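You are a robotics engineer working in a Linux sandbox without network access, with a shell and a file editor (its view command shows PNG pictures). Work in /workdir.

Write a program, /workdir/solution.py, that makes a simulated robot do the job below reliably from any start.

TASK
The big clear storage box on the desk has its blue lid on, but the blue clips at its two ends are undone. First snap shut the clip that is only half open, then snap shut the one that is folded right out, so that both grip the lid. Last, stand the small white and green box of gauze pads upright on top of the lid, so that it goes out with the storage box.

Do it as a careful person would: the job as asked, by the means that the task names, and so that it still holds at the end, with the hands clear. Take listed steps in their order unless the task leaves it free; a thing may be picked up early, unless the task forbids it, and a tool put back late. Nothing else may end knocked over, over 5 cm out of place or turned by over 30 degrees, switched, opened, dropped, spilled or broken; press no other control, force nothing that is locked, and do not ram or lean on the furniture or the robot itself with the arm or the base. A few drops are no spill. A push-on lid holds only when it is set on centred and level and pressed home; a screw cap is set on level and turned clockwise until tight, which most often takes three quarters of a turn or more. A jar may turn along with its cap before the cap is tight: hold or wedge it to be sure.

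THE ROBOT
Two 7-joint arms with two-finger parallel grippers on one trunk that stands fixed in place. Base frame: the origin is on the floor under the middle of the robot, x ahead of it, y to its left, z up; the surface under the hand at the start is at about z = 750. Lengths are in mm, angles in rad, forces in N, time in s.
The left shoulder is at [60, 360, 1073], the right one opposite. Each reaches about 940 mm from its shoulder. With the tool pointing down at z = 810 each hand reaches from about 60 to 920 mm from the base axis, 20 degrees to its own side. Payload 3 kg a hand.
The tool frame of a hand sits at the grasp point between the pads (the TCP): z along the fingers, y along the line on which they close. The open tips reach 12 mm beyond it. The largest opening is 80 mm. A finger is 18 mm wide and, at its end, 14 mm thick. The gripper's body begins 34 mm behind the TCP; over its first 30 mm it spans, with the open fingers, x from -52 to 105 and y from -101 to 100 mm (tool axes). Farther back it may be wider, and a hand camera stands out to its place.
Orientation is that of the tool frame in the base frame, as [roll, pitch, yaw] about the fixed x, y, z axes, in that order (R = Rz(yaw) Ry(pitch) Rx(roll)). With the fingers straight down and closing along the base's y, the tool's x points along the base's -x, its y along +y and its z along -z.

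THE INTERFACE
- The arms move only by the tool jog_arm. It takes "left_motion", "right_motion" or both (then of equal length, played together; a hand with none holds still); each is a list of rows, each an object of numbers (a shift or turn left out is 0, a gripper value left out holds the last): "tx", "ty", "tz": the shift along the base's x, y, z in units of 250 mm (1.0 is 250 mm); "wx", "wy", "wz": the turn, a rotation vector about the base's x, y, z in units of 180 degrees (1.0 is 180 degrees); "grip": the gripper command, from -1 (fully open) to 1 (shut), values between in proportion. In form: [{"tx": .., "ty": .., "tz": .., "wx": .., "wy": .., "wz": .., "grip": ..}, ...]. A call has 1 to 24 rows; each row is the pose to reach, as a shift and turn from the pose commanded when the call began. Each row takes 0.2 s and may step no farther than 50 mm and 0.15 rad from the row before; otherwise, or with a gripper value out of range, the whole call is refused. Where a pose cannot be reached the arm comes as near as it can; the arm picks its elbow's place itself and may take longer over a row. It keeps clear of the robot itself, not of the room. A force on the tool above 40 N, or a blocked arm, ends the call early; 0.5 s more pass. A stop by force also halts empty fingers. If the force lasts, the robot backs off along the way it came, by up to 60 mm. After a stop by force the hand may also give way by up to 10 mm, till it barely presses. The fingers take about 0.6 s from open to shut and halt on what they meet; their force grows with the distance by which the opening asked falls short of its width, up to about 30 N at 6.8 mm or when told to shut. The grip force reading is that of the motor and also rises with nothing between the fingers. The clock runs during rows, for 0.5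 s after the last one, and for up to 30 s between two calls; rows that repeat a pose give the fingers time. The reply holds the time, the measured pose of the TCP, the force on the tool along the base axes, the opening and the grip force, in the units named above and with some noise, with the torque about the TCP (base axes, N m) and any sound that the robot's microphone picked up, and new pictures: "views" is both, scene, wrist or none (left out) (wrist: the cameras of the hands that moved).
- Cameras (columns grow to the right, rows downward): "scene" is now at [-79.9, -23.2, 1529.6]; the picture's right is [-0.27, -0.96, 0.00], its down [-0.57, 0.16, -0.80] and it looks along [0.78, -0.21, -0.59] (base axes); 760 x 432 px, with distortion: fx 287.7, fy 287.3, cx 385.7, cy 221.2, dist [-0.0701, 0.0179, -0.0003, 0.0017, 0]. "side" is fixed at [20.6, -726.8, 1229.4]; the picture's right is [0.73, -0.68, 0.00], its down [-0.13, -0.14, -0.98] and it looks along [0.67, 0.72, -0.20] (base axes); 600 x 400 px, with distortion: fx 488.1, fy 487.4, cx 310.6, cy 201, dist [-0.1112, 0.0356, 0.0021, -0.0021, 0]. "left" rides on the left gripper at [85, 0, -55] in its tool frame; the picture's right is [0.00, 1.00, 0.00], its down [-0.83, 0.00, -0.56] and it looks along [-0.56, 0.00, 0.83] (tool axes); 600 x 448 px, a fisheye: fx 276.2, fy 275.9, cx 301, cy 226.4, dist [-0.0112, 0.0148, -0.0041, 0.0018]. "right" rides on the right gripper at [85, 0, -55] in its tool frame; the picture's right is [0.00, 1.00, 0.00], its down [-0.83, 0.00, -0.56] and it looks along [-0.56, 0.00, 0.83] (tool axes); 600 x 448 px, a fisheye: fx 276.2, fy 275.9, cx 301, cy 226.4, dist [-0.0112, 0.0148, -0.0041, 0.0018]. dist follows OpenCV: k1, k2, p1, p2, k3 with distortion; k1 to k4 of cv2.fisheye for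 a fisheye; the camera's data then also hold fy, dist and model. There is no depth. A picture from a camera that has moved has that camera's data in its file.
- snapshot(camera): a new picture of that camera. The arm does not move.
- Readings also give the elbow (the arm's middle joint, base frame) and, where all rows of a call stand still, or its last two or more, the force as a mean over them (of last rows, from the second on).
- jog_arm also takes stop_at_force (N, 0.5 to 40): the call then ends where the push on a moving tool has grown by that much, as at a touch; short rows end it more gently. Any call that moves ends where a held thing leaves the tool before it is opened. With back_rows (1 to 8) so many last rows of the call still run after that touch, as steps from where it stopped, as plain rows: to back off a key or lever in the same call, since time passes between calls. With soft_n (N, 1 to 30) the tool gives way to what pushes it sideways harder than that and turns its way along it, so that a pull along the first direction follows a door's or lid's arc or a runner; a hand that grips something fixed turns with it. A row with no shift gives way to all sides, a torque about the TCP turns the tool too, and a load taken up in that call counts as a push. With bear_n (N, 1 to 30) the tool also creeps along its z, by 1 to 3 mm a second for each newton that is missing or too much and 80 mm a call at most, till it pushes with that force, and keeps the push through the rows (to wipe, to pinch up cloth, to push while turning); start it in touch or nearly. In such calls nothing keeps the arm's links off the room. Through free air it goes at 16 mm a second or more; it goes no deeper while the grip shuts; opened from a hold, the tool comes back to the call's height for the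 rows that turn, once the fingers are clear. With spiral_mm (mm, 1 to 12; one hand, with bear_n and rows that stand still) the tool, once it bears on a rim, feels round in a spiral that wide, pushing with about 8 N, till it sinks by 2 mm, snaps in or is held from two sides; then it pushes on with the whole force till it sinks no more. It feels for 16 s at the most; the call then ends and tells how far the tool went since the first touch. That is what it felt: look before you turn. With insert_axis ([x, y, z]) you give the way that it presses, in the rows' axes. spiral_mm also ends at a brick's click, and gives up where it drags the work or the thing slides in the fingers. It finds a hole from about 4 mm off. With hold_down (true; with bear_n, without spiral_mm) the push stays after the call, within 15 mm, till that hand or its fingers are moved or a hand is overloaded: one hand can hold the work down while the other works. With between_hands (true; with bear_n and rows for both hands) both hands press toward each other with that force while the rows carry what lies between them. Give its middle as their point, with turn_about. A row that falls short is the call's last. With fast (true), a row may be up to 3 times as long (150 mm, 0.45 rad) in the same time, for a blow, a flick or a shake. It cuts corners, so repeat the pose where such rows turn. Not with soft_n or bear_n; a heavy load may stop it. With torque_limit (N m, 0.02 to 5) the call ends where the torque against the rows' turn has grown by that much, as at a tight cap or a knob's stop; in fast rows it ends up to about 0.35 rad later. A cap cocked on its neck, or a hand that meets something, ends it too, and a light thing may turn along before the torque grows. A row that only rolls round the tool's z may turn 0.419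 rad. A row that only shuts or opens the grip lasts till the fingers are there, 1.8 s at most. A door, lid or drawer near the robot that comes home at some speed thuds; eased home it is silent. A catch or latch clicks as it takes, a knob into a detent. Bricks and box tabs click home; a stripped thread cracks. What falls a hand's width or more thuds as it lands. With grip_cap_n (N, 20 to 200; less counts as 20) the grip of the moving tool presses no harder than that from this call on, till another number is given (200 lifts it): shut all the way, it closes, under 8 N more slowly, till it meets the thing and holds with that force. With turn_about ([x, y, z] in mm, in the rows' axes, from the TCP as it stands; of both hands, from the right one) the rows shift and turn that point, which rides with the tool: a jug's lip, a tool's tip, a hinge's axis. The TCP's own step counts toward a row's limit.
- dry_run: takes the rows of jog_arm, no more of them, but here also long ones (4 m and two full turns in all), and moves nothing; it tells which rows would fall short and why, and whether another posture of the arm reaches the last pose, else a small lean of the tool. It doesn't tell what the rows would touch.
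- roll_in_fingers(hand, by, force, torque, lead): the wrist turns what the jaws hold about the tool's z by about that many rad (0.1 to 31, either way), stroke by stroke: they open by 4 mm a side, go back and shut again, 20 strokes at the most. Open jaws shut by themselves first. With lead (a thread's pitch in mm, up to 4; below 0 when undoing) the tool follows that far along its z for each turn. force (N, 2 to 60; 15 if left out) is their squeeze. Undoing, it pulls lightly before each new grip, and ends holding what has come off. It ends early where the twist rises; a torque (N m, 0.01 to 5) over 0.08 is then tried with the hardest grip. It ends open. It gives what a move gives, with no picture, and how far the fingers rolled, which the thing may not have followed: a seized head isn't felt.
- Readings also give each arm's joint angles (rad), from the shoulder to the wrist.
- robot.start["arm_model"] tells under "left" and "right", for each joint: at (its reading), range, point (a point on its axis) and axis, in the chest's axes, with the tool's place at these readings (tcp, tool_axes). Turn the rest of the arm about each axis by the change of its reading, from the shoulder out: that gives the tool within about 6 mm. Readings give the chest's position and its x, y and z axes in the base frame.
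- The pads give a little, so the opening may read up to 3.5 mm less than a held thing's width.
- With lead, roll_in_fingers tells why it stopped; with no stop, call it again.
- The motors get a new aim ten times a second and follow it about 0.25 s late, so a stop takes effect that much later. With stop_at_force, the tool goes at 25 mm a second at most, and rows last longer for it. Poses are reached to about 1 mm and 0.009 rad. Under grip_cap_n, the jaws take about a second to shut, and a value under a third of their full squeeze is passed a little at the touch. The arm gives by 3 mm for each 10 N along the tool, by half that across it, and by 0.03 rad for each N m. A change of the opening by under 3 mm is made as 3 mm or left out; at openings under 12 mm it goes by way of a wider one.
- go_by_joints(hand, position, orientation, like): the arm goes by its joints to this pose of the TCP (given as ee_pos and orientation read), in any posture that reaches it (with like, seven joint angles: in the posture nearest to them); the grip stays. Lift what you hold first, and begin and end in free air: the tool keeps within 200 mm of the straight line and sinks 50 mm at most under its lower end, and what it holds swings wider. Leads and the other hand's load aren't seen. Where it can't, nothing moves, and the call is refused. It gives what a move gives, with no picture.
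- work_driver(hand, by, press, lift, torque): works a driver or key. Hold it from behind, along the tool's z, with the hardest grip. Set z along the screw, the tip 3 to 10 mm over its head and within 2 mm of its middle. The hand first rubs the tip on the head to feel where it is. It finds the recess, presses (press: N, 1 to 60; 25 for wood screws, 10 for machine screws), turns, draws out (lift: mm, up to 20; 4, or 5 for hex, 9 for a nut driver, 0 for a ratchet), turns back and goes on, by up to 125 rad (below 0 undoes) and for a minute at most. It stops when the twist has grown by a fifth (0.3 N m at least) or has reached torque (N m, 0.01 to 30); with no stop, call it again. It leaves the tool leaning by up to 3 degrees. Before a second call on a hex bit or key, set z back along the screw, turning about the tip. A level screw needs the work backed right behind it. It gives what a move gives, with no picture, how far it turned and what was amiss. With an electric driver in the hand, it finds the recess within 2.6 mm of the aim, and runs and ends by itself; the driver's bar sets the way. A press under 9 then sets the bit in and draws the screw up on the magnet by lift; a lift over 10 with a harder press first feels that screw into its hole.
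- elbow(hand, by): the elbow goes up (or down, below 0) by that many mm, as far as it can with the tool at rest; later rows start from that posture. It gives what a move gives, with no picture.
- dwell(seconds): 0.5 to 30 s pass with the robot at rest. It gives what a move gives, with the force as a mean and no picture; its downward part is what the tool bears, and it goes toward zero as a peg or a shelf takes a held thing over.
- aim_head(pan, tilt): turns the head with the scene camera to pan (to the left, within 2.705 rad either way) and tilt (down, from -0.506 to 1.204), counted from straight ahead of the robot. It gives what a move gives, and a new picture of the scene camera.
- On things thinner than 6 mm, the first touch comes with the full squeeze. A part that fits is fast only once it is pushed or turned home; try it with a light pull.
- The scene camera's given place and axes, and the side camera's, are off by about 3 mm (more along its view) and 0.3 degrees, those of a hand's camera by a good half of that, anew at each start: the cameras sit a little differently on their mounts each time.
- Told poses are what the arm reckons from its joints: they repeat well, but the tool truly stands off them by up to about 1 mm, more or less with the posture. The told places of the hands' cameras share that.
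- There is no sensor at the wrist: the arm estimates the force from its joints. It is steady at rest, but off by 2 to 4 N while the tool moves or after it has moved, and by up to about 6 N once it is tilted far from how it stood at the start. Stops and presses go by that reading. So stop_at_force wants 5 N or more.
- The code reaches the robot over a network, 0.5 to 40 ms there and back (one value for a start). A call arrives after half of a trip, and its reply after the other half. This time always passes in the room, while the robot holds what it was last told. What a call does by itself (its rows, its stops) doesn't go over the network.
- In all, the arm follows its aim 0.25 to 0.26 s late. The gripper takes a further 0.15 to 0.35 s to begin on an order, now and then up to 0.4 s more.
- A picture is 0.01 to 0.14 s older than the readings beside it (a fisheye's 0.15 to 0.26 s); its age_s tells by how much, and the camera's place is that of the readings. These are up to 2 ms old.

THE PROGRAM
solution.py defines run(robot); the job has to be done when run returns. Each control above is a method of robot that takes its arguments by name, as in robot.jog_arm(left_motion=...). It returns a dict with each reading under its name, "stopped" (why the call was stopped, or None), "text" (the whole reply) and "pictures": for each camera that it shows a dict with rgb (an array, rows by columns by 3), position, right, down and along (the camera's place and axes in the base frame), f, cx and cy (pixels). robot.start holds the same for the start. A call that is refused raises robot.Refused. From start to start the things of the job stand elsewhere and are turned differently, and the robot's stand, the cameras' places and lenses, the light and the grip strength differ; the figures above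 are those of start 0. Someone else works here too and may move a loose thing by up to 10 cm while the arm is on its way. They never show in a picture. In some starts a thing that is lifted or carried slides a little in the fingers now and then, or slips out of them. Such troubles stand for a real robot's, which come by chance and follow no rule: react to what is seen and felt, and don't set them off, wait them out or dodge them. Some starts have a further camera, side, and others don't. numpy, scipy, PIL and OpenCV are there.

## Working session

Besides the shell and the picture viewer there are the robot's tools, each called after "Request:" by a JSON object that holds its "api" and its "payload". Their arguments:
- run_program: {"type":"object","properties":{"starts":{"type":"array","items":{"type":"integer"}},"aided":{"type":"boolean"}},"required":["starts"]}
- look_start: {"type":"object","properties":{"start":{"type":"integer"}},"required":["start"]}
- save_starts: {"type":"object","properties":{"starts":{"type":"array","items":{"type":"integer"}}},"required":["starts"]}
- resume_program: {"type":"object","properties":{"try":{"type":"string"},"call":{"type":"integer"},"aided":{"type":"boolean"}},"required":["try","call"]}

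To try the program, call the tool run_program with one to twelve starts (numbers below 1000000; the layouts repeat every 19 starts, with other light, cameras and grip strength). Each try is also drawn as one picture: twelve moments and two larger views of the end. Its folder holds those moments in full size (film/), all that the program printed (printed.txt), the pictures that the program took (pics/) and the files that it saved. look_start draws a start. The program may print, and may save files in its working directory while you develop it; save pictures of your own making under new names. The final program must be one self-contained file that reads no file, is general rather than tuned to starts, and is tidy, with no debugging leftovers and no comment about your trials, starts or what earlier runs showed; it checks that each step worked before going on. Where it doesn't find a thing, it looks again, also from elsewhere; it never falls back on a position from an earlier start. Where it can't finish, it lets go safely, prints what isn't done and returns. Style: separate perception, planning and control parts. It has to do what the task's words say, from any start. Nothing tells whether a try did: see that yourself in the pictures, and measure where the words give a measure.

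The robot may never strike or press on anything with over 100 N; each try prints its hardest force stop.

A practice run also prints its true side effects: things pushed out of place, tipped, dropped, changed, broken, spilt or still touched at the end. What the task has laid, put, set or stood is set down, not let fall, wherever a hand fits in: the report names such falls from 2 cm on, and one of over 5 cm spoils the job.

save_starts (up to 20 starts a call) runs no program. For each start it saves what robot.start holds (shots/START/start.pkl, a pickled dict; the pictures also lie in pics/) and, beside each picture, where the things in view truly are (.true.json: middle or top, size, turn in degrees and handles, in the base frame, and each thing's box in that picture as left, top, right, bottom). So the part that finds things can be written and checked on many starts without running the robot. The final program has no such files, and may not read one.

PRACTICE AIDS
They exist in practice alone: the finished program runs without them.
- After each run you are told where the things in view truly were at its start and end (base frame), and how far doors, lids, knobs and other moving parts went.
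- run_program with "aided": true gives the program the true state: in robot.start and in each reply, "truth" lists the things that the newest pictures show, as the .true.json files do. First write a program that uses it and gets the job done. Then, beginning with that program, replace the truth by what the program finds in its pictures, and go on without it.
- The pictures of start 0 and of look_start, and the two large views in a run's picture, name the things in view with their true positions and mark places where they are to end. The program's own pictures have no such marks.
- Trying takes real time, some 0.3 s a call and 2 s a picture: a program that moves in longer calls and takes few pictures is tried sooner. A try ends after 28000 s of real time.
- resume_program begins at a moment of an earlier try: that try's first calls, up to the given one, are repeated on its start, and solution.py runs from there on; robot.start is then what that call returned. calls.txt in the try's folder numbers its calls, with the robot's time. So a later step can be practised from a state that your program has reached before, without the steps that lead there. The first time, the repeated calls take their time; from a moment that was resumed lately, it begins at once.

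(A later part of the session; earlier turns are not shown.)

```bash
cd /workdir && cat build.sh && wc -l src/*.py dev/*.py && cat src/1_head.py src/2_perception.py
```

```text
#!/bin/bash
# ./build.sh [extra dev files]: joins the parts into solution.py
cd /workdir; cat src/[1-4]_*.py "$@" > solution.py; python3 -c "import solution" 
   181 src/1_head.py
   374 src/2_perception.py
   284 src/3_planning.py
   397 src/4_control.py
    57 dev/base.py
    70 dev/cam.py
    29 dev/drop.py
     9 dev/e1.py
    17 dev/e2.py
    22 dev/e3.py
    80 dev/e4.py
    23 dev/e5.py
     3 dev/e6.py
    85 dev/hook.py
     5 dev/only_carton.py
  1166 dev/sol_012_hook.py
  2802 total
"""Snap shut the two clips of the storage box, then stand the gauze carton on its lid.

Lengths are in mm, angles in rad, forces in N, all in the robot's base frame unless noted.
The file has four parts: the shapes of the things, perception, planning and control.
"""
import itertools
from dataclasses import dataclass, replace
from functools import cached_property

import cv2
import numpy as np
from scipy.spatial.transform import Rotation

# ======================================================================================
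# Shapes of the things
# ======================================================================================

UP = np.array([0.0, 0.0, 1.0])
DESK_Z = 750.0
# The logs of red, green and blue of the desk's wood in white light, counted from green.
WOOD_COLOUR = np.array([0.15, 0.0, -0.32])

# The lid's frame has x across the lid and y along it, with the clips at +y and -y.
LID_TOP_Z = DESK_Z + 205.0
RIM_TOP_Z = DESK_Z + 182.0
RIM_FOOT_Z = DESK_Z + 163.0
LID_HALF = np.array([180.0, 283.0])
LID_CORNER_RADIUS = 70.0
LID_QUARTER_OUTLINE = np.array([
    (180.0, 0.0), (180.0, 200.0), (178.3, 218.0), (175.2, 230.0), (169.8, 241.0), (162.6, 250.2),
    (154.7, 258.2), (145.6, 264.7), (136.0, 270.0), (125.4, 273.3), (114.5, 275.7), (90.5, 278.3),
    (66.0, 280.4), (0.0, 282.5)])

# A clip is an L: a plate that rises from the hinge and a flap that comes to lie on the rim.
# Its points are given as (outward, upward) from the hinge when it is shut.
HINGE_REACH = 283.0
HINGE_Z = DESK_Z + 153.0
CLIP_HALF_WIDTH = 59.0
CLIP_PROFILE = np.array([(8.6, -4.0), (8.6, 38.0), (-41.0, 38.0)])
CLIP_FULLY_OPEN = np.radians(80)

# The carton's frame has x along its width, y through its thickness and z toward its top.
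CARTON_HALF = np.array([36.0, 13.0, 52.5])
# Its print, as (half width, from z, to z, how green, how dark) on both big faces.
CARTON_PRINT = ((36, 48.0, 53, 1.0, 0.8), (24, 34, 42, 0.0, 0.6), (8, 14, 24, 0.5, 0.35),
                (13, -11, 4, 0.5, 0.35), (36, -34, -30, 0.7, 0.4), (36, -53, -34, 0.4, 0.15))

# The hand in its tool frame.
FINGER_TIP = 12.0
FINGER_THICKNESS = 14.0
PALM = 34.0
HAND_CAMERA = np.array([85.0, 0.0, -55.0])
FULL_OPENING = 80.0


def turn_x(angle):
    return Rotation.from_rotvec([angle, 0.0, 0.0]).as_matrix()


def turn_y(angle):
    return Rotation.from_rotvec([0.0, angle, 0.0]).as_matrix()


def turn_z(angle):
    """Rotation about the vertical; an array of angles gives a stack of matrices."""
    return Rotation.from_rotvec(np.asarray(angle, float)[..., None] * UP).as_matrix()


def wrapped(angle, period=2 * np.pi):
    return (angle + period / 2) % period - period / 2


def unit(vectors):
    return vectors / np.maximum(np.linalg.norm(vectors, axis=-1, keepdims=True), 1e-9)


def lattice(*axes):
    """All combinations of the values given for each axis, one per row."""
    return np.stack(np.meshgrid(*axes, indexing="ij"), -1).reshape(-1, len(axes))


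@dataclass(frozen=True)
class Lid:
    """Where the storage box stands. An end is +1 or -1, along the lid's y."""
    x: float
    y: float
    yaw: float

    @property
    def centre(self):
        return np.array([self.x, self.y, 0.0])

    def to_base(self, points):
        return np.asarray(points, float) @ turn_z(self.yaw).T + self.centre

    def from_base(self, points):
        return (np.asarray(points, float) - self.centre) @ turn_z(self.yaw)

    def outward(self, end):
        return end * turn_z(self.yaw)[:, 1]

    def clip_point(self, end, angle, outward, upward, across=0.0):
        """Where a point of a clip is while the clip stands open by that angle."""
        reach = HINGE_REACH + outward * np.cos(angle) + upward * np.sin(angle)
        z = HINGE_Z - outward * np.sin(angle) + upward * np.cos(angle)
        return self.to_base(np.stack(np.broadcast_arrays(across, end * reach, z), -1))

    def gap_to(self, points):
        """Distance from the points to the storage box with its clips shut; below 0 inside."""
        local = self.from_base(points)

        def beside(half, radius):
            over = np.abs(local[..., :2]) - half + radius
            return np.linalg.norm(np.maximum(over, 0), axis=-1) + np.minimum(over.max(-1), 0) - radius

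        clips = np.array([CLIP_HALF_WIDTH + 3, HINGE_REACH + 10])
        side = np.minimum(beside(LID_HALF, LID_CORNER_RADIUS), beside(clips, 0.0))
        above = local[..., 2] - LID_TOP_Z
        return np.hypot(np.maximum(side, 0), np.maximum(above, 0)) + np.minimum(np.maximum(side, above), 0)


# The faces that the carton can rest on, each with the carton's axes at no yaw.
RESTS = {"foot": np.eye(3), "face": turn_x(np.pi / 2), "side": turn_y(np.pi / 2), "head": turn_x(np.pi)}


def carton_axes(rest, angles):
    """The carton's axes for each row of (tilt about x, tilt about y, yaw)."""
    return Rotation.from_rotvec(angles * [1, 1, 0]).as_matrix() @ turn_z(angles[..., 2]) @ RESTS[rest]


@dataclass(frozen=True)
class Carton:
    """How the carton of gauze pads rests on something at the height of support."""
    x: float
    y: float
    yaw: float
    rest: str
    support: float
    tilt_x: float = 0.0
    tilt_y: float = 0.0

    @property
    def angles(self):
        return np.array([self.tilt_x, self.tilt_y, self.yaw])

    @property
    def axes(self):
        return carton_axes(self.rest, self.angles)

    @property
    def half(self):
        """Half its size along the level axes of its yaw and along the vertical."""
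        return np.abs(RESTS[self.rest]) @ CARTON_HALF

    @property
    def centre(self):
        return np.array([self.x, self.y, self.support + self.half[2]])

    @property
    def top(self):
        """The point of its surface straight above its centre."""
        return self.centre + UP / np.max(np.abs(self.axes[2]) / CARTON_HALF)

    @property
    def corners(self):
        return self.centre + (lattice([-1, 1], [-1, 1], [-1, 1]) * CARTON_HALF) @ self.axes.T

    @property
    def is_on_lid(self):
        return self.support > RIM_FOOT_Z

    @property
    def stands_on_lid(self):
        return abs(self.support - LID_TOP_Z) < 8 and self.axes[2, 2] > np.cos(0.15)

    def nudged(self, nudge):
        """The carton after a shift along x, y and z and a change of its three angles."""
        tilt_x, tilt_y, yaw = self.angles + nudge[3:]
        return Carton(self.x + nudge[0], self.y + nudge[1], yaw, self.rest, self.support + nudge[2], tilt_x, tilt_y)


# ======================================================================================
# Perception
# ======================================================================================

class View:
    """One picture with its lens model and the colour measures taken from it."""

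    def __init__(self, picture):
        self.rgb = np.asarray(picture["rgb"], np.float32)
        self.position = np.asarray(picture["position"], float)
        self.axes = Rotation.from_matrix([picture["right"], picture["down"], picture["along"]]).as_matrix()
        self.focal = np.array([picture["f"], picture.get("fy", picture["f"])], float)
        self.middle = np.array([picture["cx"], picture["cy"]], float)
        self.dist = np.asarray(picture.get("dist", np.zeros(5)), float)
        self.on_hand = picture.get("model") == "fisheye"

    def project(self, points):
        """The pixels of the points, and whether each is in the picture and not behind the hand."""
        x, y, z = np.moveaxis(((points - self.position) @ self.axes.T).astype(np.float32), -1, 0)
        k = self.dist.astype(np.float32)
        if self.on_hand:
            radius = np.maximum(np.hypot(x, y), 1e-6)
            angle = np.arctan2(radius, z)
            square = angle * angle
            scale = angle * (1 + square * (k[0] + square * (k[1] + square * (k[2] + square * k[3])))) / radius
            u, v = x * scale, y * scale
            behind_hand = (y > 0.55 * z) | ((y > 0.22 * z) & (np.abs(x) < z))
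            seen = (angle < 1.03) & ~behind_hand
        else:
            ahead = np.maximum(z, 1.0)
            x, y = np.clip(x / ahead, -3, 3), np.clip(y / ahead, -3, 3)
            square = x * x + y * y
            scale = 1 + square * (k[0] + square * (k[1] + square * k[4]))
            u = x * scale + 2 * k[2] * x * y + k[3] * (square + 2 * x * x)
            v = y * scale + k[2] * (square + 2 * y * y) + 2 * k[3] * x * y
            seen = (z > 1.0) & (square < 4.0)
        pixels = (np.stack([u, v], -1) * self.focal + self.middle).astype(np.float32)
        last = np.array(self.rgb.shape[1::-1]) - 2
        return pixels, seen & np.all((pixels >= 1) & (pixels <= last), axis=-1)

    def sample(self, measure, points):
        """A measure's values where the points appear, and which of the points are seen."""
        pixels, seen = self.project(points)
        flat = pixels.reshape(-1, 2)
        rows = np.pad(flat, ((0, -len(flat) % 1024), (0, 0))).reshape(-1, 1024, 2)
        values = cv2.remap(measure, rows, None, cv2.INTER_LINEAR).reshape(-1, *measure.shape[2:])
        return values[:len(flat)].reshape(seen.shape + measure.shape[2:]), seen

    def pixel_size(self, points):
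        return np.linalg.norm(points - self.position, axis=-1) / self.focal[0]

    @cached_property
    def colour_cast(self):
        """The camera's cast, in logs of red, green and blue, told from the desk's wood."""
        colours, seen = self.sample(np.log(self.rgb + 12.0), level_grid((380, -800), (820, 800), 12.0, DESK_Z))
        colours = colours[seen & (colours.max(axis=-1) > np.log(60))]
        colours = colours - colours[:, 1:2]
        coolness = colours[:, 2] - colours[:, 0]
        if np.sum(coolness < -0.1) < 60:
            return np.zeros(3, np.float32)
        warmer_part = coolness <= np.median(coolness[coolness < 0.35])
        return np.float32(np.clip(np.median(colours[warmer_part], axis=0) - WOOD_COLOUR, -0.25, 0.25))

    def smoothed_logs(self, blur):
        return np.log(cv2.GaussianBlur(self.rgb, (0, 0), blur) + 12.0) - self.colour_cast

    @cached_property
    def logs(self):
        return self.smoothed_logs(0.6)

    @cached_property
    def coolness(self):
        """Well over 0 on the lid, near 0 on white and grey, well below 0 on wood."""
        return self.logs[..., 2] - self.logs[..., 0]

    @cached_property
    def blueness(self):
        """1 on the lid's blue and 0 elsewhere."""
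        greenish = self.logs[..., 1] - self.logs[..., 0]
        return np.clip((np.minimum(self.coolness, 2 * greenish) - 0.2) / 0.2, 0, 1)

    @cached_property
    def blue_excess(self):
        """Blue minus red: being linear, it changes fastest right on a blurred edge."""
        return self.rgb[..., 2] - self.rgb[..., 0]

    @cached_property
    def tint(self):
        """Low on the carton; high on the wood, the lid and whatever is dark."""
        light = cv2.GaussianBlur(self.rgb.max(axis=-1), (0, 0), 1.3)
        return np.abs(self.coolness) + np.clip((70 - light) / 80, 0, 1)

    @cached_property
    def ink(self):
        """How green and how dark each pixel is."""
        red, green, blue = np.moveaxis(self.smoothed_logs(1.3), -1, 0)
        return np.dstack([np.minimum(green - red, green - blue + 0.05), -0.5 * green])


def level_grid(low, high, step, z):
    """A map's points at one height; the rows run along x and the columns along y."""
    xs, ys = np.arange(low[0], high[0], step), np.arange(low[1], high[1], step)
    return lattice(xs, ys, [z]).reshape(len(xs), len(ys), 3)


# ---------------------------------------------------------------------------- the lid

def lid_outline(spacing=6.0):
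    """Points all round the lid's rim, with their outward normals, in the lid's frame."""
    quarter = LID_QUARTER_OUTLINE
    half = np.vstack([quarter, quarter[-2:0:-1] * [-1, 1]])
    loop = np.vstack([half, -half, half[:1]])
    run = np.concatenate([[0], np.cumsum(np.linalg.norm(np.diff(loop, axis=0), axis=1))])
    at = np.arange(0, run[-1], spacing)
    points = np.stack([np.interp(at, run, loop[:, 0]), np.interp(at, run, loop[:, 1]), 0 * at], -1)
    return points, np.cross(unit(np.roll(points, -1, 0) - np.roll(points, 1, 0)), UP)


def search_lid(views):
    """The place and turn at which the lid's shape best covers the blue in the views."""
    step = 6.0
    grid = level_grid((100, -1100), (1300, 1100), step, RIM_TOP_Z)
    votes = np.zeros(grid.shape[:2], np.float32)
    for view in views:
        blue, seen = view.sample(view.blueness, grid)
        votes += np.where(seen, blue - 0.4, 0)
    outline = lid_outline()[0]
    size = int(np.linalg.norm(LID_HALF) / step)
    best, lid = -np.inf, None
    for yaw in np.radians(np.arange(-90, 90, 2.0)):
        shape = np.zeros((2 * size + 1, 2 * size + 1), np.float32)
        cv2.fillPoly(shape, [np.int32(((outline @ turn_z(yaw).T)[:, 1::-1] / step + size) * 16)], 1.0, shift=4)
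        _, score, _, (column, row) = cv2.minMaxLoc(cv2.filter2D(votes, -1, shape, borderType=cv2.BORDER_CONSTANT))
        if score > best:
            best, lid = score, Lid(*grid[row, column, :2], yaw)
    return lid


def rim_offsets(view, lid, reach):
    """How far outside the model's rim the blue ends, at the rim points that the view shows.

    Gives the points and normals in the base frame, the offsets, and which showed an edge.
    """
    points, normals = lid_outline()
    beside_clip = (np.abs(points[:, 0]) > CLIP_HALF_WIDTH + 16)
    points, normals = lid.to_base(points[beside_clip]), normals[beside_clip] @ turn_z(lid.yaw).T
    faces_camera = np.sum((view.position - points) * normals, axis=1) > 0
    points[:, 2] = np.where(faces_camera, RIM_FOOT_Z, RIM_TOP_Z)
    steps = np.linspace(-1, 1, 41) * (reach + 3 * view.pixel_size(points))[:, None]
    across = points[:, None] + steps[..., None] * normals[:, None]
    excess, seen = view.sample(view.blue_excess, across)
    blue, _ = view.sample(view.blueness, across)
    fall = -np.gradient(cv2.GaussianBlur(excess, (7, 1), 0), axis=1)
    fall = np.maximum(fall - 0.6 * fall.max(axis=1, keepdims=True), 0) + 1e-9
    offsets = np.sum(fall * steps, axis=1) / fall.sum(axis=1)
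    edge = (blue[:, :4].mean(axis=1) > 0.5) & (blue[:, -4:].mean(axis=1) < 0.5)
    seen = seen.all(axis=1)
    return points[seen], normals[seen], offsets[seen], edge[seen]


def fit_lid(views, lid):
    """Lays the rim onto the edges of the blue. Gives None if too little of it agrees."""
    for reach in (20, 12, 7, 4, 4):
        slopes, offsets, weights, shown = [], [], [], 0
        for view in views:
            points, normals, offset, edge = rim_offsets(view, lid, reach)
            shown += len(edge)
            points, normals = points[edge], normals[edge]
            slopes.append(np.column_stack([normals[:, :2], np.cross(points - lid.centre, normals)[:, 2] / 250]))
            offsets.append(offset[edge])
            weights.append(1 / (0.8 + view.pixel_size(points)))
        slopes, offsets, weights = np.vstack(slopes), np.concatenate(offsets), np.concatenate(weights)
        shift = np.zeros(3)
        for _ in range(6):
            misses = (offsets - slopes @ shift) * weights
            trust = weights ** 2 / (1 + (4 * misses / reach) ** 2)
            shift = np.linalg.solve((slopes.T * trust) @ slopes + 0.05 * np.eye(3), (slopes.T * trust) @ offsets)
        lid = Lid(lid.x + shift[0], lid.y + shift[1], lid.yaw + shift[2] / 250)
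    agreeing = slopes[np.abs(misses) < 2.0]
    pinned = np.linalg.eigvalsh(agreeing.T @ agreeing)[0] > 0.8
    return lid if pinned and len(agreeing) > 0.45 * shown else None


def find_lid(views, expected=None):
    """The lid near where it is expected or, failing that, anywhere. None if it is not seen."""
    lid = fit_lid(views, expected) if expected else None
    if lid is None:
        found = search_lid(views)
        if expected:
            found = replace(found, yaw=expected.yaw + wrapped(found.yaw - expected.yaw, np.pi))
        lid = fit_lid(views, found)
    return lid


def clip_angle(view, lid, end):
    """How far a clip stands open, from the blue that juts out beyond the rim."""
    step = 0.5
    grid = level_grid((-110, HINGE_REACH - 20), (110, HINGE_REACH + 110), step, RIM_TOP_Z)
    blue, seen = view.sample(view.blueness, lid.to_base(grid * [1, end, 1]))
    camera = lid.from_base(view.position) * [1, end, 1]

    def covered(*polygons):
        mask = np.zeros(blue.shape, np.uint8)
        for polygon in polygons:
            rays = lid.from_base(polygon) * [1, end, 1] - camera
            cast = camera + rays * (RIM_TOP_Z - camera[2]) / rays[:, 2:]
            cv2.fillPoly(mask, [np.int32((cast - grid[0, 0])[:, 1::-1] / step * 16)], 1, shift=4)
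        return mask > 0

    rim = lid.to_base(lid_outline()[0])
    votes = np.where(seen & ~covered(rim + UP * RIM_TOP_Z, rim + UP * RIM_FOOT_Z), blue - 0.5, 0)
    across = CLIP_HALF_WIDTH * np.array([-1, -1, 1, 1])
    plates = [CLIP_PROFILE[[i, i + 1, i + 1, i]].T for i in (0, 1)]
    angles = np.radians(np.arange(-6.0, 90.0, 1.0))
    scores = [votes[covered(*(lid.clip_point(end, angle, *plate, across) for plate in plates))].sum()
              for angle in angles]
    return angles[np.argmax(scores)]


# ---------------------------------------------------------------------------- the carton

def carton_edges():
    """Points on the carton's edges: place, direction, length stood for, and both faces' normals."""
    visible_half = CARTON_HALF - 0.8
    rows = []
    for along, first, second in ((0, 1, 2), (1, 0, 2), (2, 0, 1)):
        count = int(CARTON_HALF[along] / 7) + 1
        for sign_1, sign_2, part in lattice([-1, 1], [-1, 1], np.linspace(-0.8, 0.8, count)):
            direction, normal_1, normal_2 = np.eye(3)[along], sign_1 * np.eye(3)[first], sign_2 * np.eye(3)[second]
            place = (part * direction + normal_1 + normal_2) * visible_half
            rows.append((place, direction * CARTON_HALF[along] / count, normal_1, normal_2))
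    return [np.array(column) for column in zip(*rows)]


def carton_faces():
    """The printed faces and the plain foot: normal, points, and their green and dark ink."""
    faces = []
    for sign in (-1, 1):
        points = lattice(np.arange(-30, 31, 10.0), [sign * 12.5], np.arange(-48, 51, 4.9))
        ink = np.zeros((len(points), 2))
        for half_width, low, high, green, dark in CARTON_PRINT:
            ink[(np.abs(points[:, 0]) < half_width) & (points[:, 2] > low) & (points[:, 2] < high)] = green, dark
        faces.append((np.array([0.0, sign, 0.0]), points, ink))
        points = lattice([-32.5, -24, -12, 0, 12, 24, 32.5], [-5, -2, 2, 5], [sign * 52.0])
        ink = np.outer((np.abs(points[:, 0]) < 30) & (sign > 0), [0.5, 0.35])
        faces.append((np.array([0.0, 0.0, sign]), points, ink))
    return faces


CARTON_EDGES = carton_edges()
CARTON_FACES = carton_faces()
FREE_NUDGES = lattice(*[[0, -1, 1]] * 6)
LEVEL_NUDGES = FREE_NUDGES[~FREE_NUDGES[:, 2:5].any(axis=1)]


def outline_scores(view, centres, axes, spread):
    """For each pose, from 0 to 1: how well the carton's outline parts pale from coloured."""
    places, spans, normals_1, normals_2 = CARTON_EDGES
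    rays = np.einsum("nji,nj->ni", axes, view.position - centres)[:, None] - places
    on_outline = np.sum(rays * normals_1, axis=-1) * np.sum(rays * normals_2, axis=-1) < 0
    sideways = np.cross(spans, unit(rays))
    weights = on_outline * np.linalg.norm(sideways, axis=-1)
    sideways = unit(sideways) * np.sign(np.sum(sideways * (normals_1 + normals_2), axis=-1))[..., None]
    sideways *= np.maximum(spread, 1.2 * view.pixel_size(centres))[:, None, None]
    to_base = np.swapaxes(axes, 1, 2)
    inside, seen_inside = view.sample(view.tint, (places - sideways) @ to_base + centres[:, None])
    outside, seen_outside = view.sample(view.tint, (places + sideways) @ to_base + centres[:, None])
    contrast = np.tanh((outside - inside) / 0.15) * np.clip((0.7 - inside) / 0.25, 0, 1) * seen_inside * seen_outside
    return np.sum(weights * contrast, axis=1) / np.maximum(weights.sum(axis=1), 1e-6)


def print_scores(view, centres, axes):
    """For each pose, from -1 to 1: how well the faces turned to the view show their print."""
    total, shown = np.zeros(len(centres)), np.full(len(centres), 1e-6)
    for normal, points, ink in CARTON_FACES:
        middles = centres + axes @ points.mean(axis=0)
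        facing = np.maximum(np.sum(unit(view.position - middles) * (axes @ normal), axis=1) - 0.1, 0)
        if not facing.any():
            continue
        measured, seen = view.sample(view.ink, points @ np.swapaxes(axes, 1, 2) + centres[:, None])
        measured = (measured - measured.mean(axis=1, keepdims=True)).reshape(len(centres), -1)
        unevenness = measured.std(axis=1)
        if ink.any():
            expected = (ink - ink.mean(axis=0)).ravel()
            match = measured @ expected / len(expected) / expected.std() / np.hypot(unevenness, 0.015)
        else:
            match = 0.5 - np.minimum(unevenness / 0.04, 1.0)
        weight = facing * np.sqrt(len(points))
        total += weight * match * seen.all(axis=1)
        shown += weight
    return total / np.maximum(shown, 2.0)


def carton_scores(views, carton, nudges, spread):
    """How well the views show the carton after each of the nudges."""
    centres = carton.centre + nudges[:, :3]
    axes = carton_axes(carton.rest, carton.angles + nudges[:, 3:])
    return np.mean([outline_scores(view, centres, axes, spread) + print_scores(view, centres, axes)
                    for view in views], axis=0)


def fit_carton(views, carton, ways=LEVEL_NUDGES):
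    """Climbs from a rough place to the best one; gives the carton and its score."""
    for step, spread in ((4.0, 5.0), (2.0, 3.0), (1.0, 1.8), (0.5, 1.2)):
        nudges = ways * step / [1, 1, 1, 45, 45, 45]
        for _ in range(8):
            best = nudges[np.argmax(carton_scores(views, carton, nudges, spread))]
            if not best.any():
                break
            carton = carton.nudged(best)
    return carton, carton_scores(views, carton, np.zeros((1, 6)), 2.5)[0]


def shows(view, lid, carton):
    """Whether the carton would be in the view, clear of the storage box."""
    sight = np.linspace(carton.top, view.position, 60)
    return view.project(carton.corners)[1].mean() > 0.7 and np.all(lid.gap_to(sight[sight[:, 2] > RIM_FOOT_Z]) > 0)


def pale_blobs(view, z, low, high, count):
    """Rays from the camera to pale blobs of about the carton's size within a region at height z."""
    step = 4.0
    grid = level_grid(low - 60, high + 60, step, z)
    tint, seen = view.sample(view.tint, grid)
    pale = np.float32(np.clip(0.55 - tint, 0, 0.45) * seen)

    def blurred(size):
        weight = cv2.GaussianBlur(np.float32(seen), (0, 0), size / step)
        return cv2.GaussianBlur(pale, (0, 0), size / step) / np.maximum(weight, 0.3)

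    score = (blurred(14.0) - blurred(45.0)) * seen
    peaks = np.argwhere((score >= cv2.dilate(score, np.ones((9, 9)))) & (score > 0.03))
    return [grid[tuple(peak)] - view.position for peak in sorted(peaks, key=lambda peak: -score[tuple(peak)])[:count]]


def rough_cartons(view, lid, low, high):
    """For each pale blob and way of resting, the place that best fits its outline, the best first."""
    offsets = np.arange(-21, 22, 7.0)
    shifts = lattice(offsets, offsets, np.radians(np.arange(0, 180, 15.0)))
    found = []
    for support in (DESK_Z, LID_TOP_Z):
        for ray, rest in itertools.product(pale_blobs(view, support + 40, low, high, count=40), RESTS):
            carton = Carton(0.0, 0.0, 0.0, rest, support)
            x, y, _ = view.position + ray * (carton.centre[2] - view.position[2]) / ray[2]
            over_lid = lid.gap_to(np.array([x, y, RIM_FOOT_Z])) < -20
            if over_lid != (support == LID_TOP_Z) or np.any((x, y) < low) or np.any((x, y) > high):
                continue
            carton = replace(carton, x=x, y=y)
            scores = outline_scores(view, carton.centre + shifts * [1, 1, 0], turn_z(shifts[:, 2]) @ carton.axes, 6.0)
            dx, dy, yaw = shifts[np.argmax(scores)]
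            found.append((scores.max(), replace(carton, x=x + dx, y=y + dy, yaw=yaw)))
    return [carton for _, carton in sorted(found, key=lambda entry: -entry[0])]


def find_cartons(views, lid, low, high):
    """Ways in which the carton may rest within a region, as (carton, score), the best first."""
    found = []
    for view in views:
        for carton in rough_cartons(view, lid, np.asarray(low, float), np.asarray(high, float))[:12]:
            showing = [other for other in views if other is view or shows(other, lid, carton)]
            for flip in (0.0, np.pi) if carton.rest in ("face", "side") else (0.0,):
                found.append(fit_carton(showing, replace(carton, yaw=carton.yaw + flip)))
    return sorted(found, key=lambda entry: -entry[1])


def pin_down_carton(views, lid, near):
    """The best carton near a place, and its score. It rests level unless a tilt fits much better."""
    level = find_cartons(views, lid, near[:2] - 190, near[:2] + 190)
    best_of_each_rest = list({carton.rest: carton for carton, _ in reversed(level)}.values())
    tilted = [(carton, score - 0.15) for carton, score in
              (fit_carton(views, carton, FREE_NUDGES) for carton in best_of_each_rest)]
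    return max(level + tilted, key=lambda entry: entry[1], default=(None, 0.0))
```

```bash
cd /workdir && cat src/3_planning.py
```

```text
# ======================================================================================
# Planning
# ======================================================================================
# A hand's pose is (x, y, z, yaw, lean). The fingers always close along a level line: with
# no yaw that line is the base's y, and the lean tips the hand about it, camera side up.

SIDES = {"left": 1, "right": -1}
POINTING_DOWN = np.diag([-1.0, 1.0, -1.0])
LEFT_SHOULDER = np.array([60.0, 360.0, 1073.0])
WRIST_BEHIND_TCP = 207.0
EASY_REACH = (300.0, 740.0)
TRAVEL_Z = 1150.0
STAND_OFF = 90.0
CARRY_GAP = 35.0
LEAST_GAP = 8.0
AMPLE_GAP = 20.0
ROOM_TO_GRASP = 180.0
DRAG_SQUEEZE = 2.5
WORKSPACE = ((250.0, -950.0), (900.0, 950.0))
# Pairs of places, mirrored for the right hand, from which the hands look over the desk.
SURVEY_PLACES = (((470, 360), (580, 520)), ((400, 220), (640, 260)), ((420, 660), (720, 440)))


def pose_at(point, yaw=0.0, lean=0.0):
    return np.array([*point, yaw, lean], float)


def tool_axes(pose):
    return turn_z(pose[3]) @ turn_y(pose[4]) @ POINTING_DOWN


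def shifted(pose, shift):
    return pose_at(pose[:3] + shift, *pose[3:])


def at_height(pose, z):
    return shifted(pose, UP * (z - pose[2]))


def backed_off(pose, distance=STAND_OFF):
    return shifted(pose, -distance * tool_axes(pose)[:, 2])


def easy_yaw(hand):
    """The middle of the range through which the wrist can turn the hand."""
    return -0.55 * SIDES[hand]


def within_wrist_range(hand, yaw):
    return easy_yaw(hand) + wrapped(yaw - easy_yaw(hand))


def looking_at(point, offset, yaw=0.0):
    """The pose that puts the hand's camera at an offset, in the axes of that yaw, from a point."""
    camera = pose_at(point + turn_z(yaw) @ offset, yaw)
    return shifted(camera, -tool_axes(camera) @ HAND_CAMERA)


def way_overhead(start, goal):
    """A way that passes above everything on the desk, the carton on the lid included."""
    hang = 40.0 + 60.0 * max(abs(start[4]), abs(goal[4]))
    safe = max(LID_TOP_Z + 2 * CARTON_HALF[2] + hang, min(start[2], goal[2]))
    return [at_height(start, max(start[2], safe)), at_height(goal, max(goal[2], safe)), goal]


def survey_pose(hand, x=520.0, y=480.0):
    return pose_at((x, SIDES[hand] * y, TRAVEL_Z))


# ---------------------------------------------------------------------------- the clips

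def hand_for_end(lid, end):
    return "left" if lid.outward(end)[1] > 0 else "right"


def clip_look_pose(lid, end):
    """Looks down on a clip from a little way in over the lid, so that its flap stands out."""
    return looking_at(lid.clip_point(end, 0.0, -50.0, 0.0), np.array([-120.0, 0.0, 300.0]), wrapped(lid.yaw, np.pi))


def flap_pose(lid, end, angle, gap=0.0):
    """The shut fingers with their inner edge on a clip's flap, or a gap short of it.

    The edge starts well below the flap's tip, so that it cannot miss, and ends over the tip,
    where a push straight down has the longest lever and does not slide the box away.
    """
    outward = np.interp(np.degrees(angle), [8, 30, 80], [-44.0, -30.0, -25.0])
    edge = lid.clip_point(end, angle, outward, CLIP_PROFILE[-1, 1] + 1.0 + gap)
    return pose_at(edge + FINGER_THICKNESS * lid.outward(end) + FINGER_TIP * UP, wrapped(lid.yaw, np.pi))


def flap_sweep(lid, end):
    """The arc that takes a clip from any angle to where its catch begins to resist."""
    return [flap_pose(lid, end, angle) for angle in np.linspace(CLIP_FULLY_OPEN, np.radians(7), 13)]


# ---------------------------------------------------------------------------- the carton

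def carton_look_poses(carton, lid, hand):
    """Two looks at the carton from unlike sides, so that glare spares one, neither across the lid."""
    away = SIDES[hand] if carton.is_on_lid else np.sign(carton.y - lid.y)
    foot = np.array([carton.x, carton.y, carton.support])
    height = 320.0 if carton.is_on_lid else 360.0
    return [looking_at(foot, np.array([x, y, height])) for x, y in ((-50.0, 120 * away), (-130.0, 0.0))]


def block(low, high, step=14.0):
    return lattice(*(np.linspace(a, b, int(np.ceil((b - a) / step)) + 1) for a, b in zip(low, high)))


HAND_BODY = np.vstack([block((-44, -102, -105), (36, 102, -PALM), 18.0),
                       block((36, -25, -105), (100, 25, -PALM - 4), 18.0),
                       block((-50, -50, -170), (50, 50, -105), 25.0),
                       block((-85, -85, -280), (85, 85, -170), 40.0)])


def finger_points(opening):
    finger = block((-9, opening / 2, -PALM), (9, opening / 2 + FINGER_THICKNESS, FINGER_TIP))
    return np.vstack([finger, finger * [1, -1, 1]])


def placed(points, pose):
    return points @ tool_axes(pose).T + pose[:3]


def body_gap(lid, pose):
    """The least distance of the hand's body and wrist from the desk and the storage box."""
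    points = placed(HAND_BODY, pose)
    return min(lid.gap_to(points).min(), points[:, 2].min() - DESK_Z)


def arm_strain(hand, pose):
    """By how much the wrist would be too near the shoulder or too far from it for comfort."""
    wrist = backed_off(pose, WRIST_BEHIND_TCP)[:3]
    distance = np.linalg.norm(wrist - LEFT_SHOULDER * [1, SIDES[hand], 1])
    return max(EASY_REACH[0] - distance, distance - EASY_REACH[1], 0.0)


def cluttered_share(views, points):
    """How many of the points are down among the things on the desk and not seen against bare wood."""
    doubtful = points[:, 2] < DESK_Z + 150
    for view in views:
        coolness, seen = view.sample(view.coolness, points)
        doubtful &= ~(seen & (coolness < -0.25))
    return doubtful.mean()


def approach(pose, carton):
    """High over a pose at the carton, then the stand-off from which the fingers go straight in."""
    return [at_height(pose, carton.support + (220 if carton.is_on_lid else 300)), backed_off(pose)]


@dataclass(frozen=True)
class Transfer:
    """One way to take the carton and set it on the lid."""
    carton: Carton
    grasp: np.ndarray
    width: float
    final_lean: float
    final_yaw: float

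    @property
    def opening(self):
        return min(self.width + 34.0, FULL_OPENING)

    @property
    def corners_in_hand(self):
        return (self.carton.corners - self.grasp[:3]) @ tool_axes(self.grasp)

    def release(self, lid):
        """The pose at which the carton rests on the middle of the lid."""
        pose = pose_at(np.zeros(3), self.final_yaw, self.final_lean)
        corners = placed(self.corners_in_hand, pose)
        middle = corners.mean(axis=0) * [1, 1, 0]
        return shifted(pose, lid.centre - middle + UP * (LID_TOP_Z - corners[:, 2].min()))

    def carry(self, lid):
        """Up from the grasp, turning the carton upright, and across to just over the lid."""
        release = self.release(lid)
        load = np.vstack([HAND_BODY, self.corners_in_hand])
        sag = max(-placed(load, pose_at(np.zeros(3), 0.0, lean))[:, 2].min()
                  for lean in np.linspace(self.grasp[4], self.final_lean, 7))
        z = LID_TOP_Z + CARRY_GAP + sag
        return [at_height(self.grasp, z), at_height(release, z)]

    def follow(self, carton):
        """The same transfer for a carton that was seen a little elsewhere."""
        turn = wrapped(carton.yaw - self.carton.yaw, np.pi)
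        point = carton.centre + turn_z(turn) @ (self.grasp[:3] - self.carton.centre)
        return replace(self, carton=carton, grasp=pose_at(point, self.grasp[3] + turn, self.grasp[4]))


def grasps_on(carton, hand):
    """Each deep grasp on the carton, with the width held and how far off its middle it is."""
    for quarter, lean in itertools.product(range(4), np.radians(np.arange(-60, 61, 7.5))):
        yaw = within_wrist_range(hand, carton.yaw + quarter * np.pi / 2)
        length, width, height = np.abs(turn_z(quarter * np.pi / 2)) @ carton.half
        if 2 * width > FULL_OPENING - 6:
            continue
        sine, cosine = np.sin(lean), np.cos(lean)
        for along in np.arange(-30, 31, 10.0):
            clear_of_palm = height + (length * abs(sine) - along * sine - (PALM - 10)) / cosine
            clear_of_support = -height + FINGER_TIP * cosine + 9 * abs(sine) + 4
            above = max(clear_of_palm, clear_of_support)
            if abs(along) <= length - 9 and above <= height - 6:
                yield pose_at(carton.centre + turn_z(yaw) @ [along, 0, above], yaw, lean), 2 * width, abs(along)


def righting_turns(carton, yaw):
    """The changes of lean that stand the carton up; on its head it is laid down first."""
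    ahead, _, upward = turn_z(-yaw) @ carton.axes[:, 2]
    return (-np.pi / 2, np.pi / 2) if upward < -0.5 else (-np.arctan2(ahead, upward),)


def posture_cost(lid, views, hand, poses):
    """What speaks against these poses of the hand: lean, little room, clutter, strain of the arm."""
    gap = min(body_gap(lid, pose) for pose in poses)
    if gap < LEAST_GAP:
        return np.inf
    return (25 * abs(poses[0][4]) + 2 * max(AMPLE_GAP - gap, 0) + 4 * abs(poses[0][3] - easy_yaw(hand))
            + 150 * max(cluttered_share(views, placed(HAND_BODY, pose)) for pose in poses)
            + 0.5 * max(arm_strain(hand, pose) for pose in poses))


def best_first(costed):
    return [plan for cost, plan in sorted(costed, key=lambda entry: entry[0]) if cost < np.inf]


def plan_transfers(carton, lid, views, hand):
    """The ways to take the carton that keep it and the hand clear of things, the best first."""
    costed = []
    for grasp, width, off_middle in grasps_on(carton, hand):
        cost = posture_cost(lid, views, hand, [grasp, backed_off(grasp)]) + 0.5 * off_middle + 1.4 * width
        for turn in righting_turns(carton, grasp[3]):
            transfer = Transfer(carton, grasp, width, grasp[4] + turn, grasp[3])
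            rising = np.vstack([carton.corners, placed(finger_points(transfer.opening), grasp)])
            rises_freely = carton.is_on_lid or lid.gap_to(rising).min() > 4
            if rises_freely and body_gap(lid, transfer.release(lid)) > LEAST_GAP:
                costed += [(cost + 20 * abs(transfer.final_lean) + extra, option)
                           for extra, option in final_yaws(transfer, SIDES[hand])]
    return best_first(costed)


def final_yaws(transfer, side):
    """The transfer with yaws for its set-down, and their costs.

    The more the hand leans, the better it points away from its shoulder.
    """
    yaw, lean = transfer.grasp[3], transfer.final_lean
    away = -0.9 * side + (np.pi * side if lean > 0.1 else 0.0)
    return [(3 * abs(final - yaw) + 10 * lean ** 2 * abs(wrapped(final - away)), replace(transfer, final_yaw=final))
            for final in (yaw, away, away - 0.6, away + 0.6)]


def plan_drags(carton, lid, views, hand):
    """Ways to slide the carton to where the hand has room, as (touch, end) poses, the best first.

    The shut fingers press lightly on its top, with the hand leaning away from the storage box.
    """
    if carton.is_on_lid:
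        return []
    top = carton.top
    gap = lid.gap_to(top)
    headings = np.radians(np.arange(0, 360, 15.0))

    slides = []
    for heading, distance in itertools.product(headings, range(40, 281, 30)):
        shift = turn_z(heading) @ [distance, 0.0, 0.0]
        if lid.gap_to(top + np.outer(np.linspace(0, 1, 8), shift)).min() > gap - 3:
            landing = top + shift + block((-80, -80, 0), (80, 80, 0))
            room = min(lid.gap_to(top + shift), ROOM_TO_GRASP)
            slides.append((0.3 * distance - room + 600 * cluttered_share(views, landing), shift))
    shift = best_first(slides)[0]

    costed = []
    for heading, lean in itertools.product(headings, np.radians(np.arange(-30, 61, 7.5))):
        pose = pose_at(top, within_wrist_range(hand, heading), lean)
        lowest = placed(np.array([-9 * np.sign(lean), 0.0, FINGER_TIP]), pose)
        touch = shifted(pose, top - lowest - DRAG_SQUEEZE * UP)
        end = shifted(touch, shift)
        costed.append((posture_cost(lid, views, hand, [touch, backed_off(touch), end]), (touch, end)))
    return best_first(costed)
```

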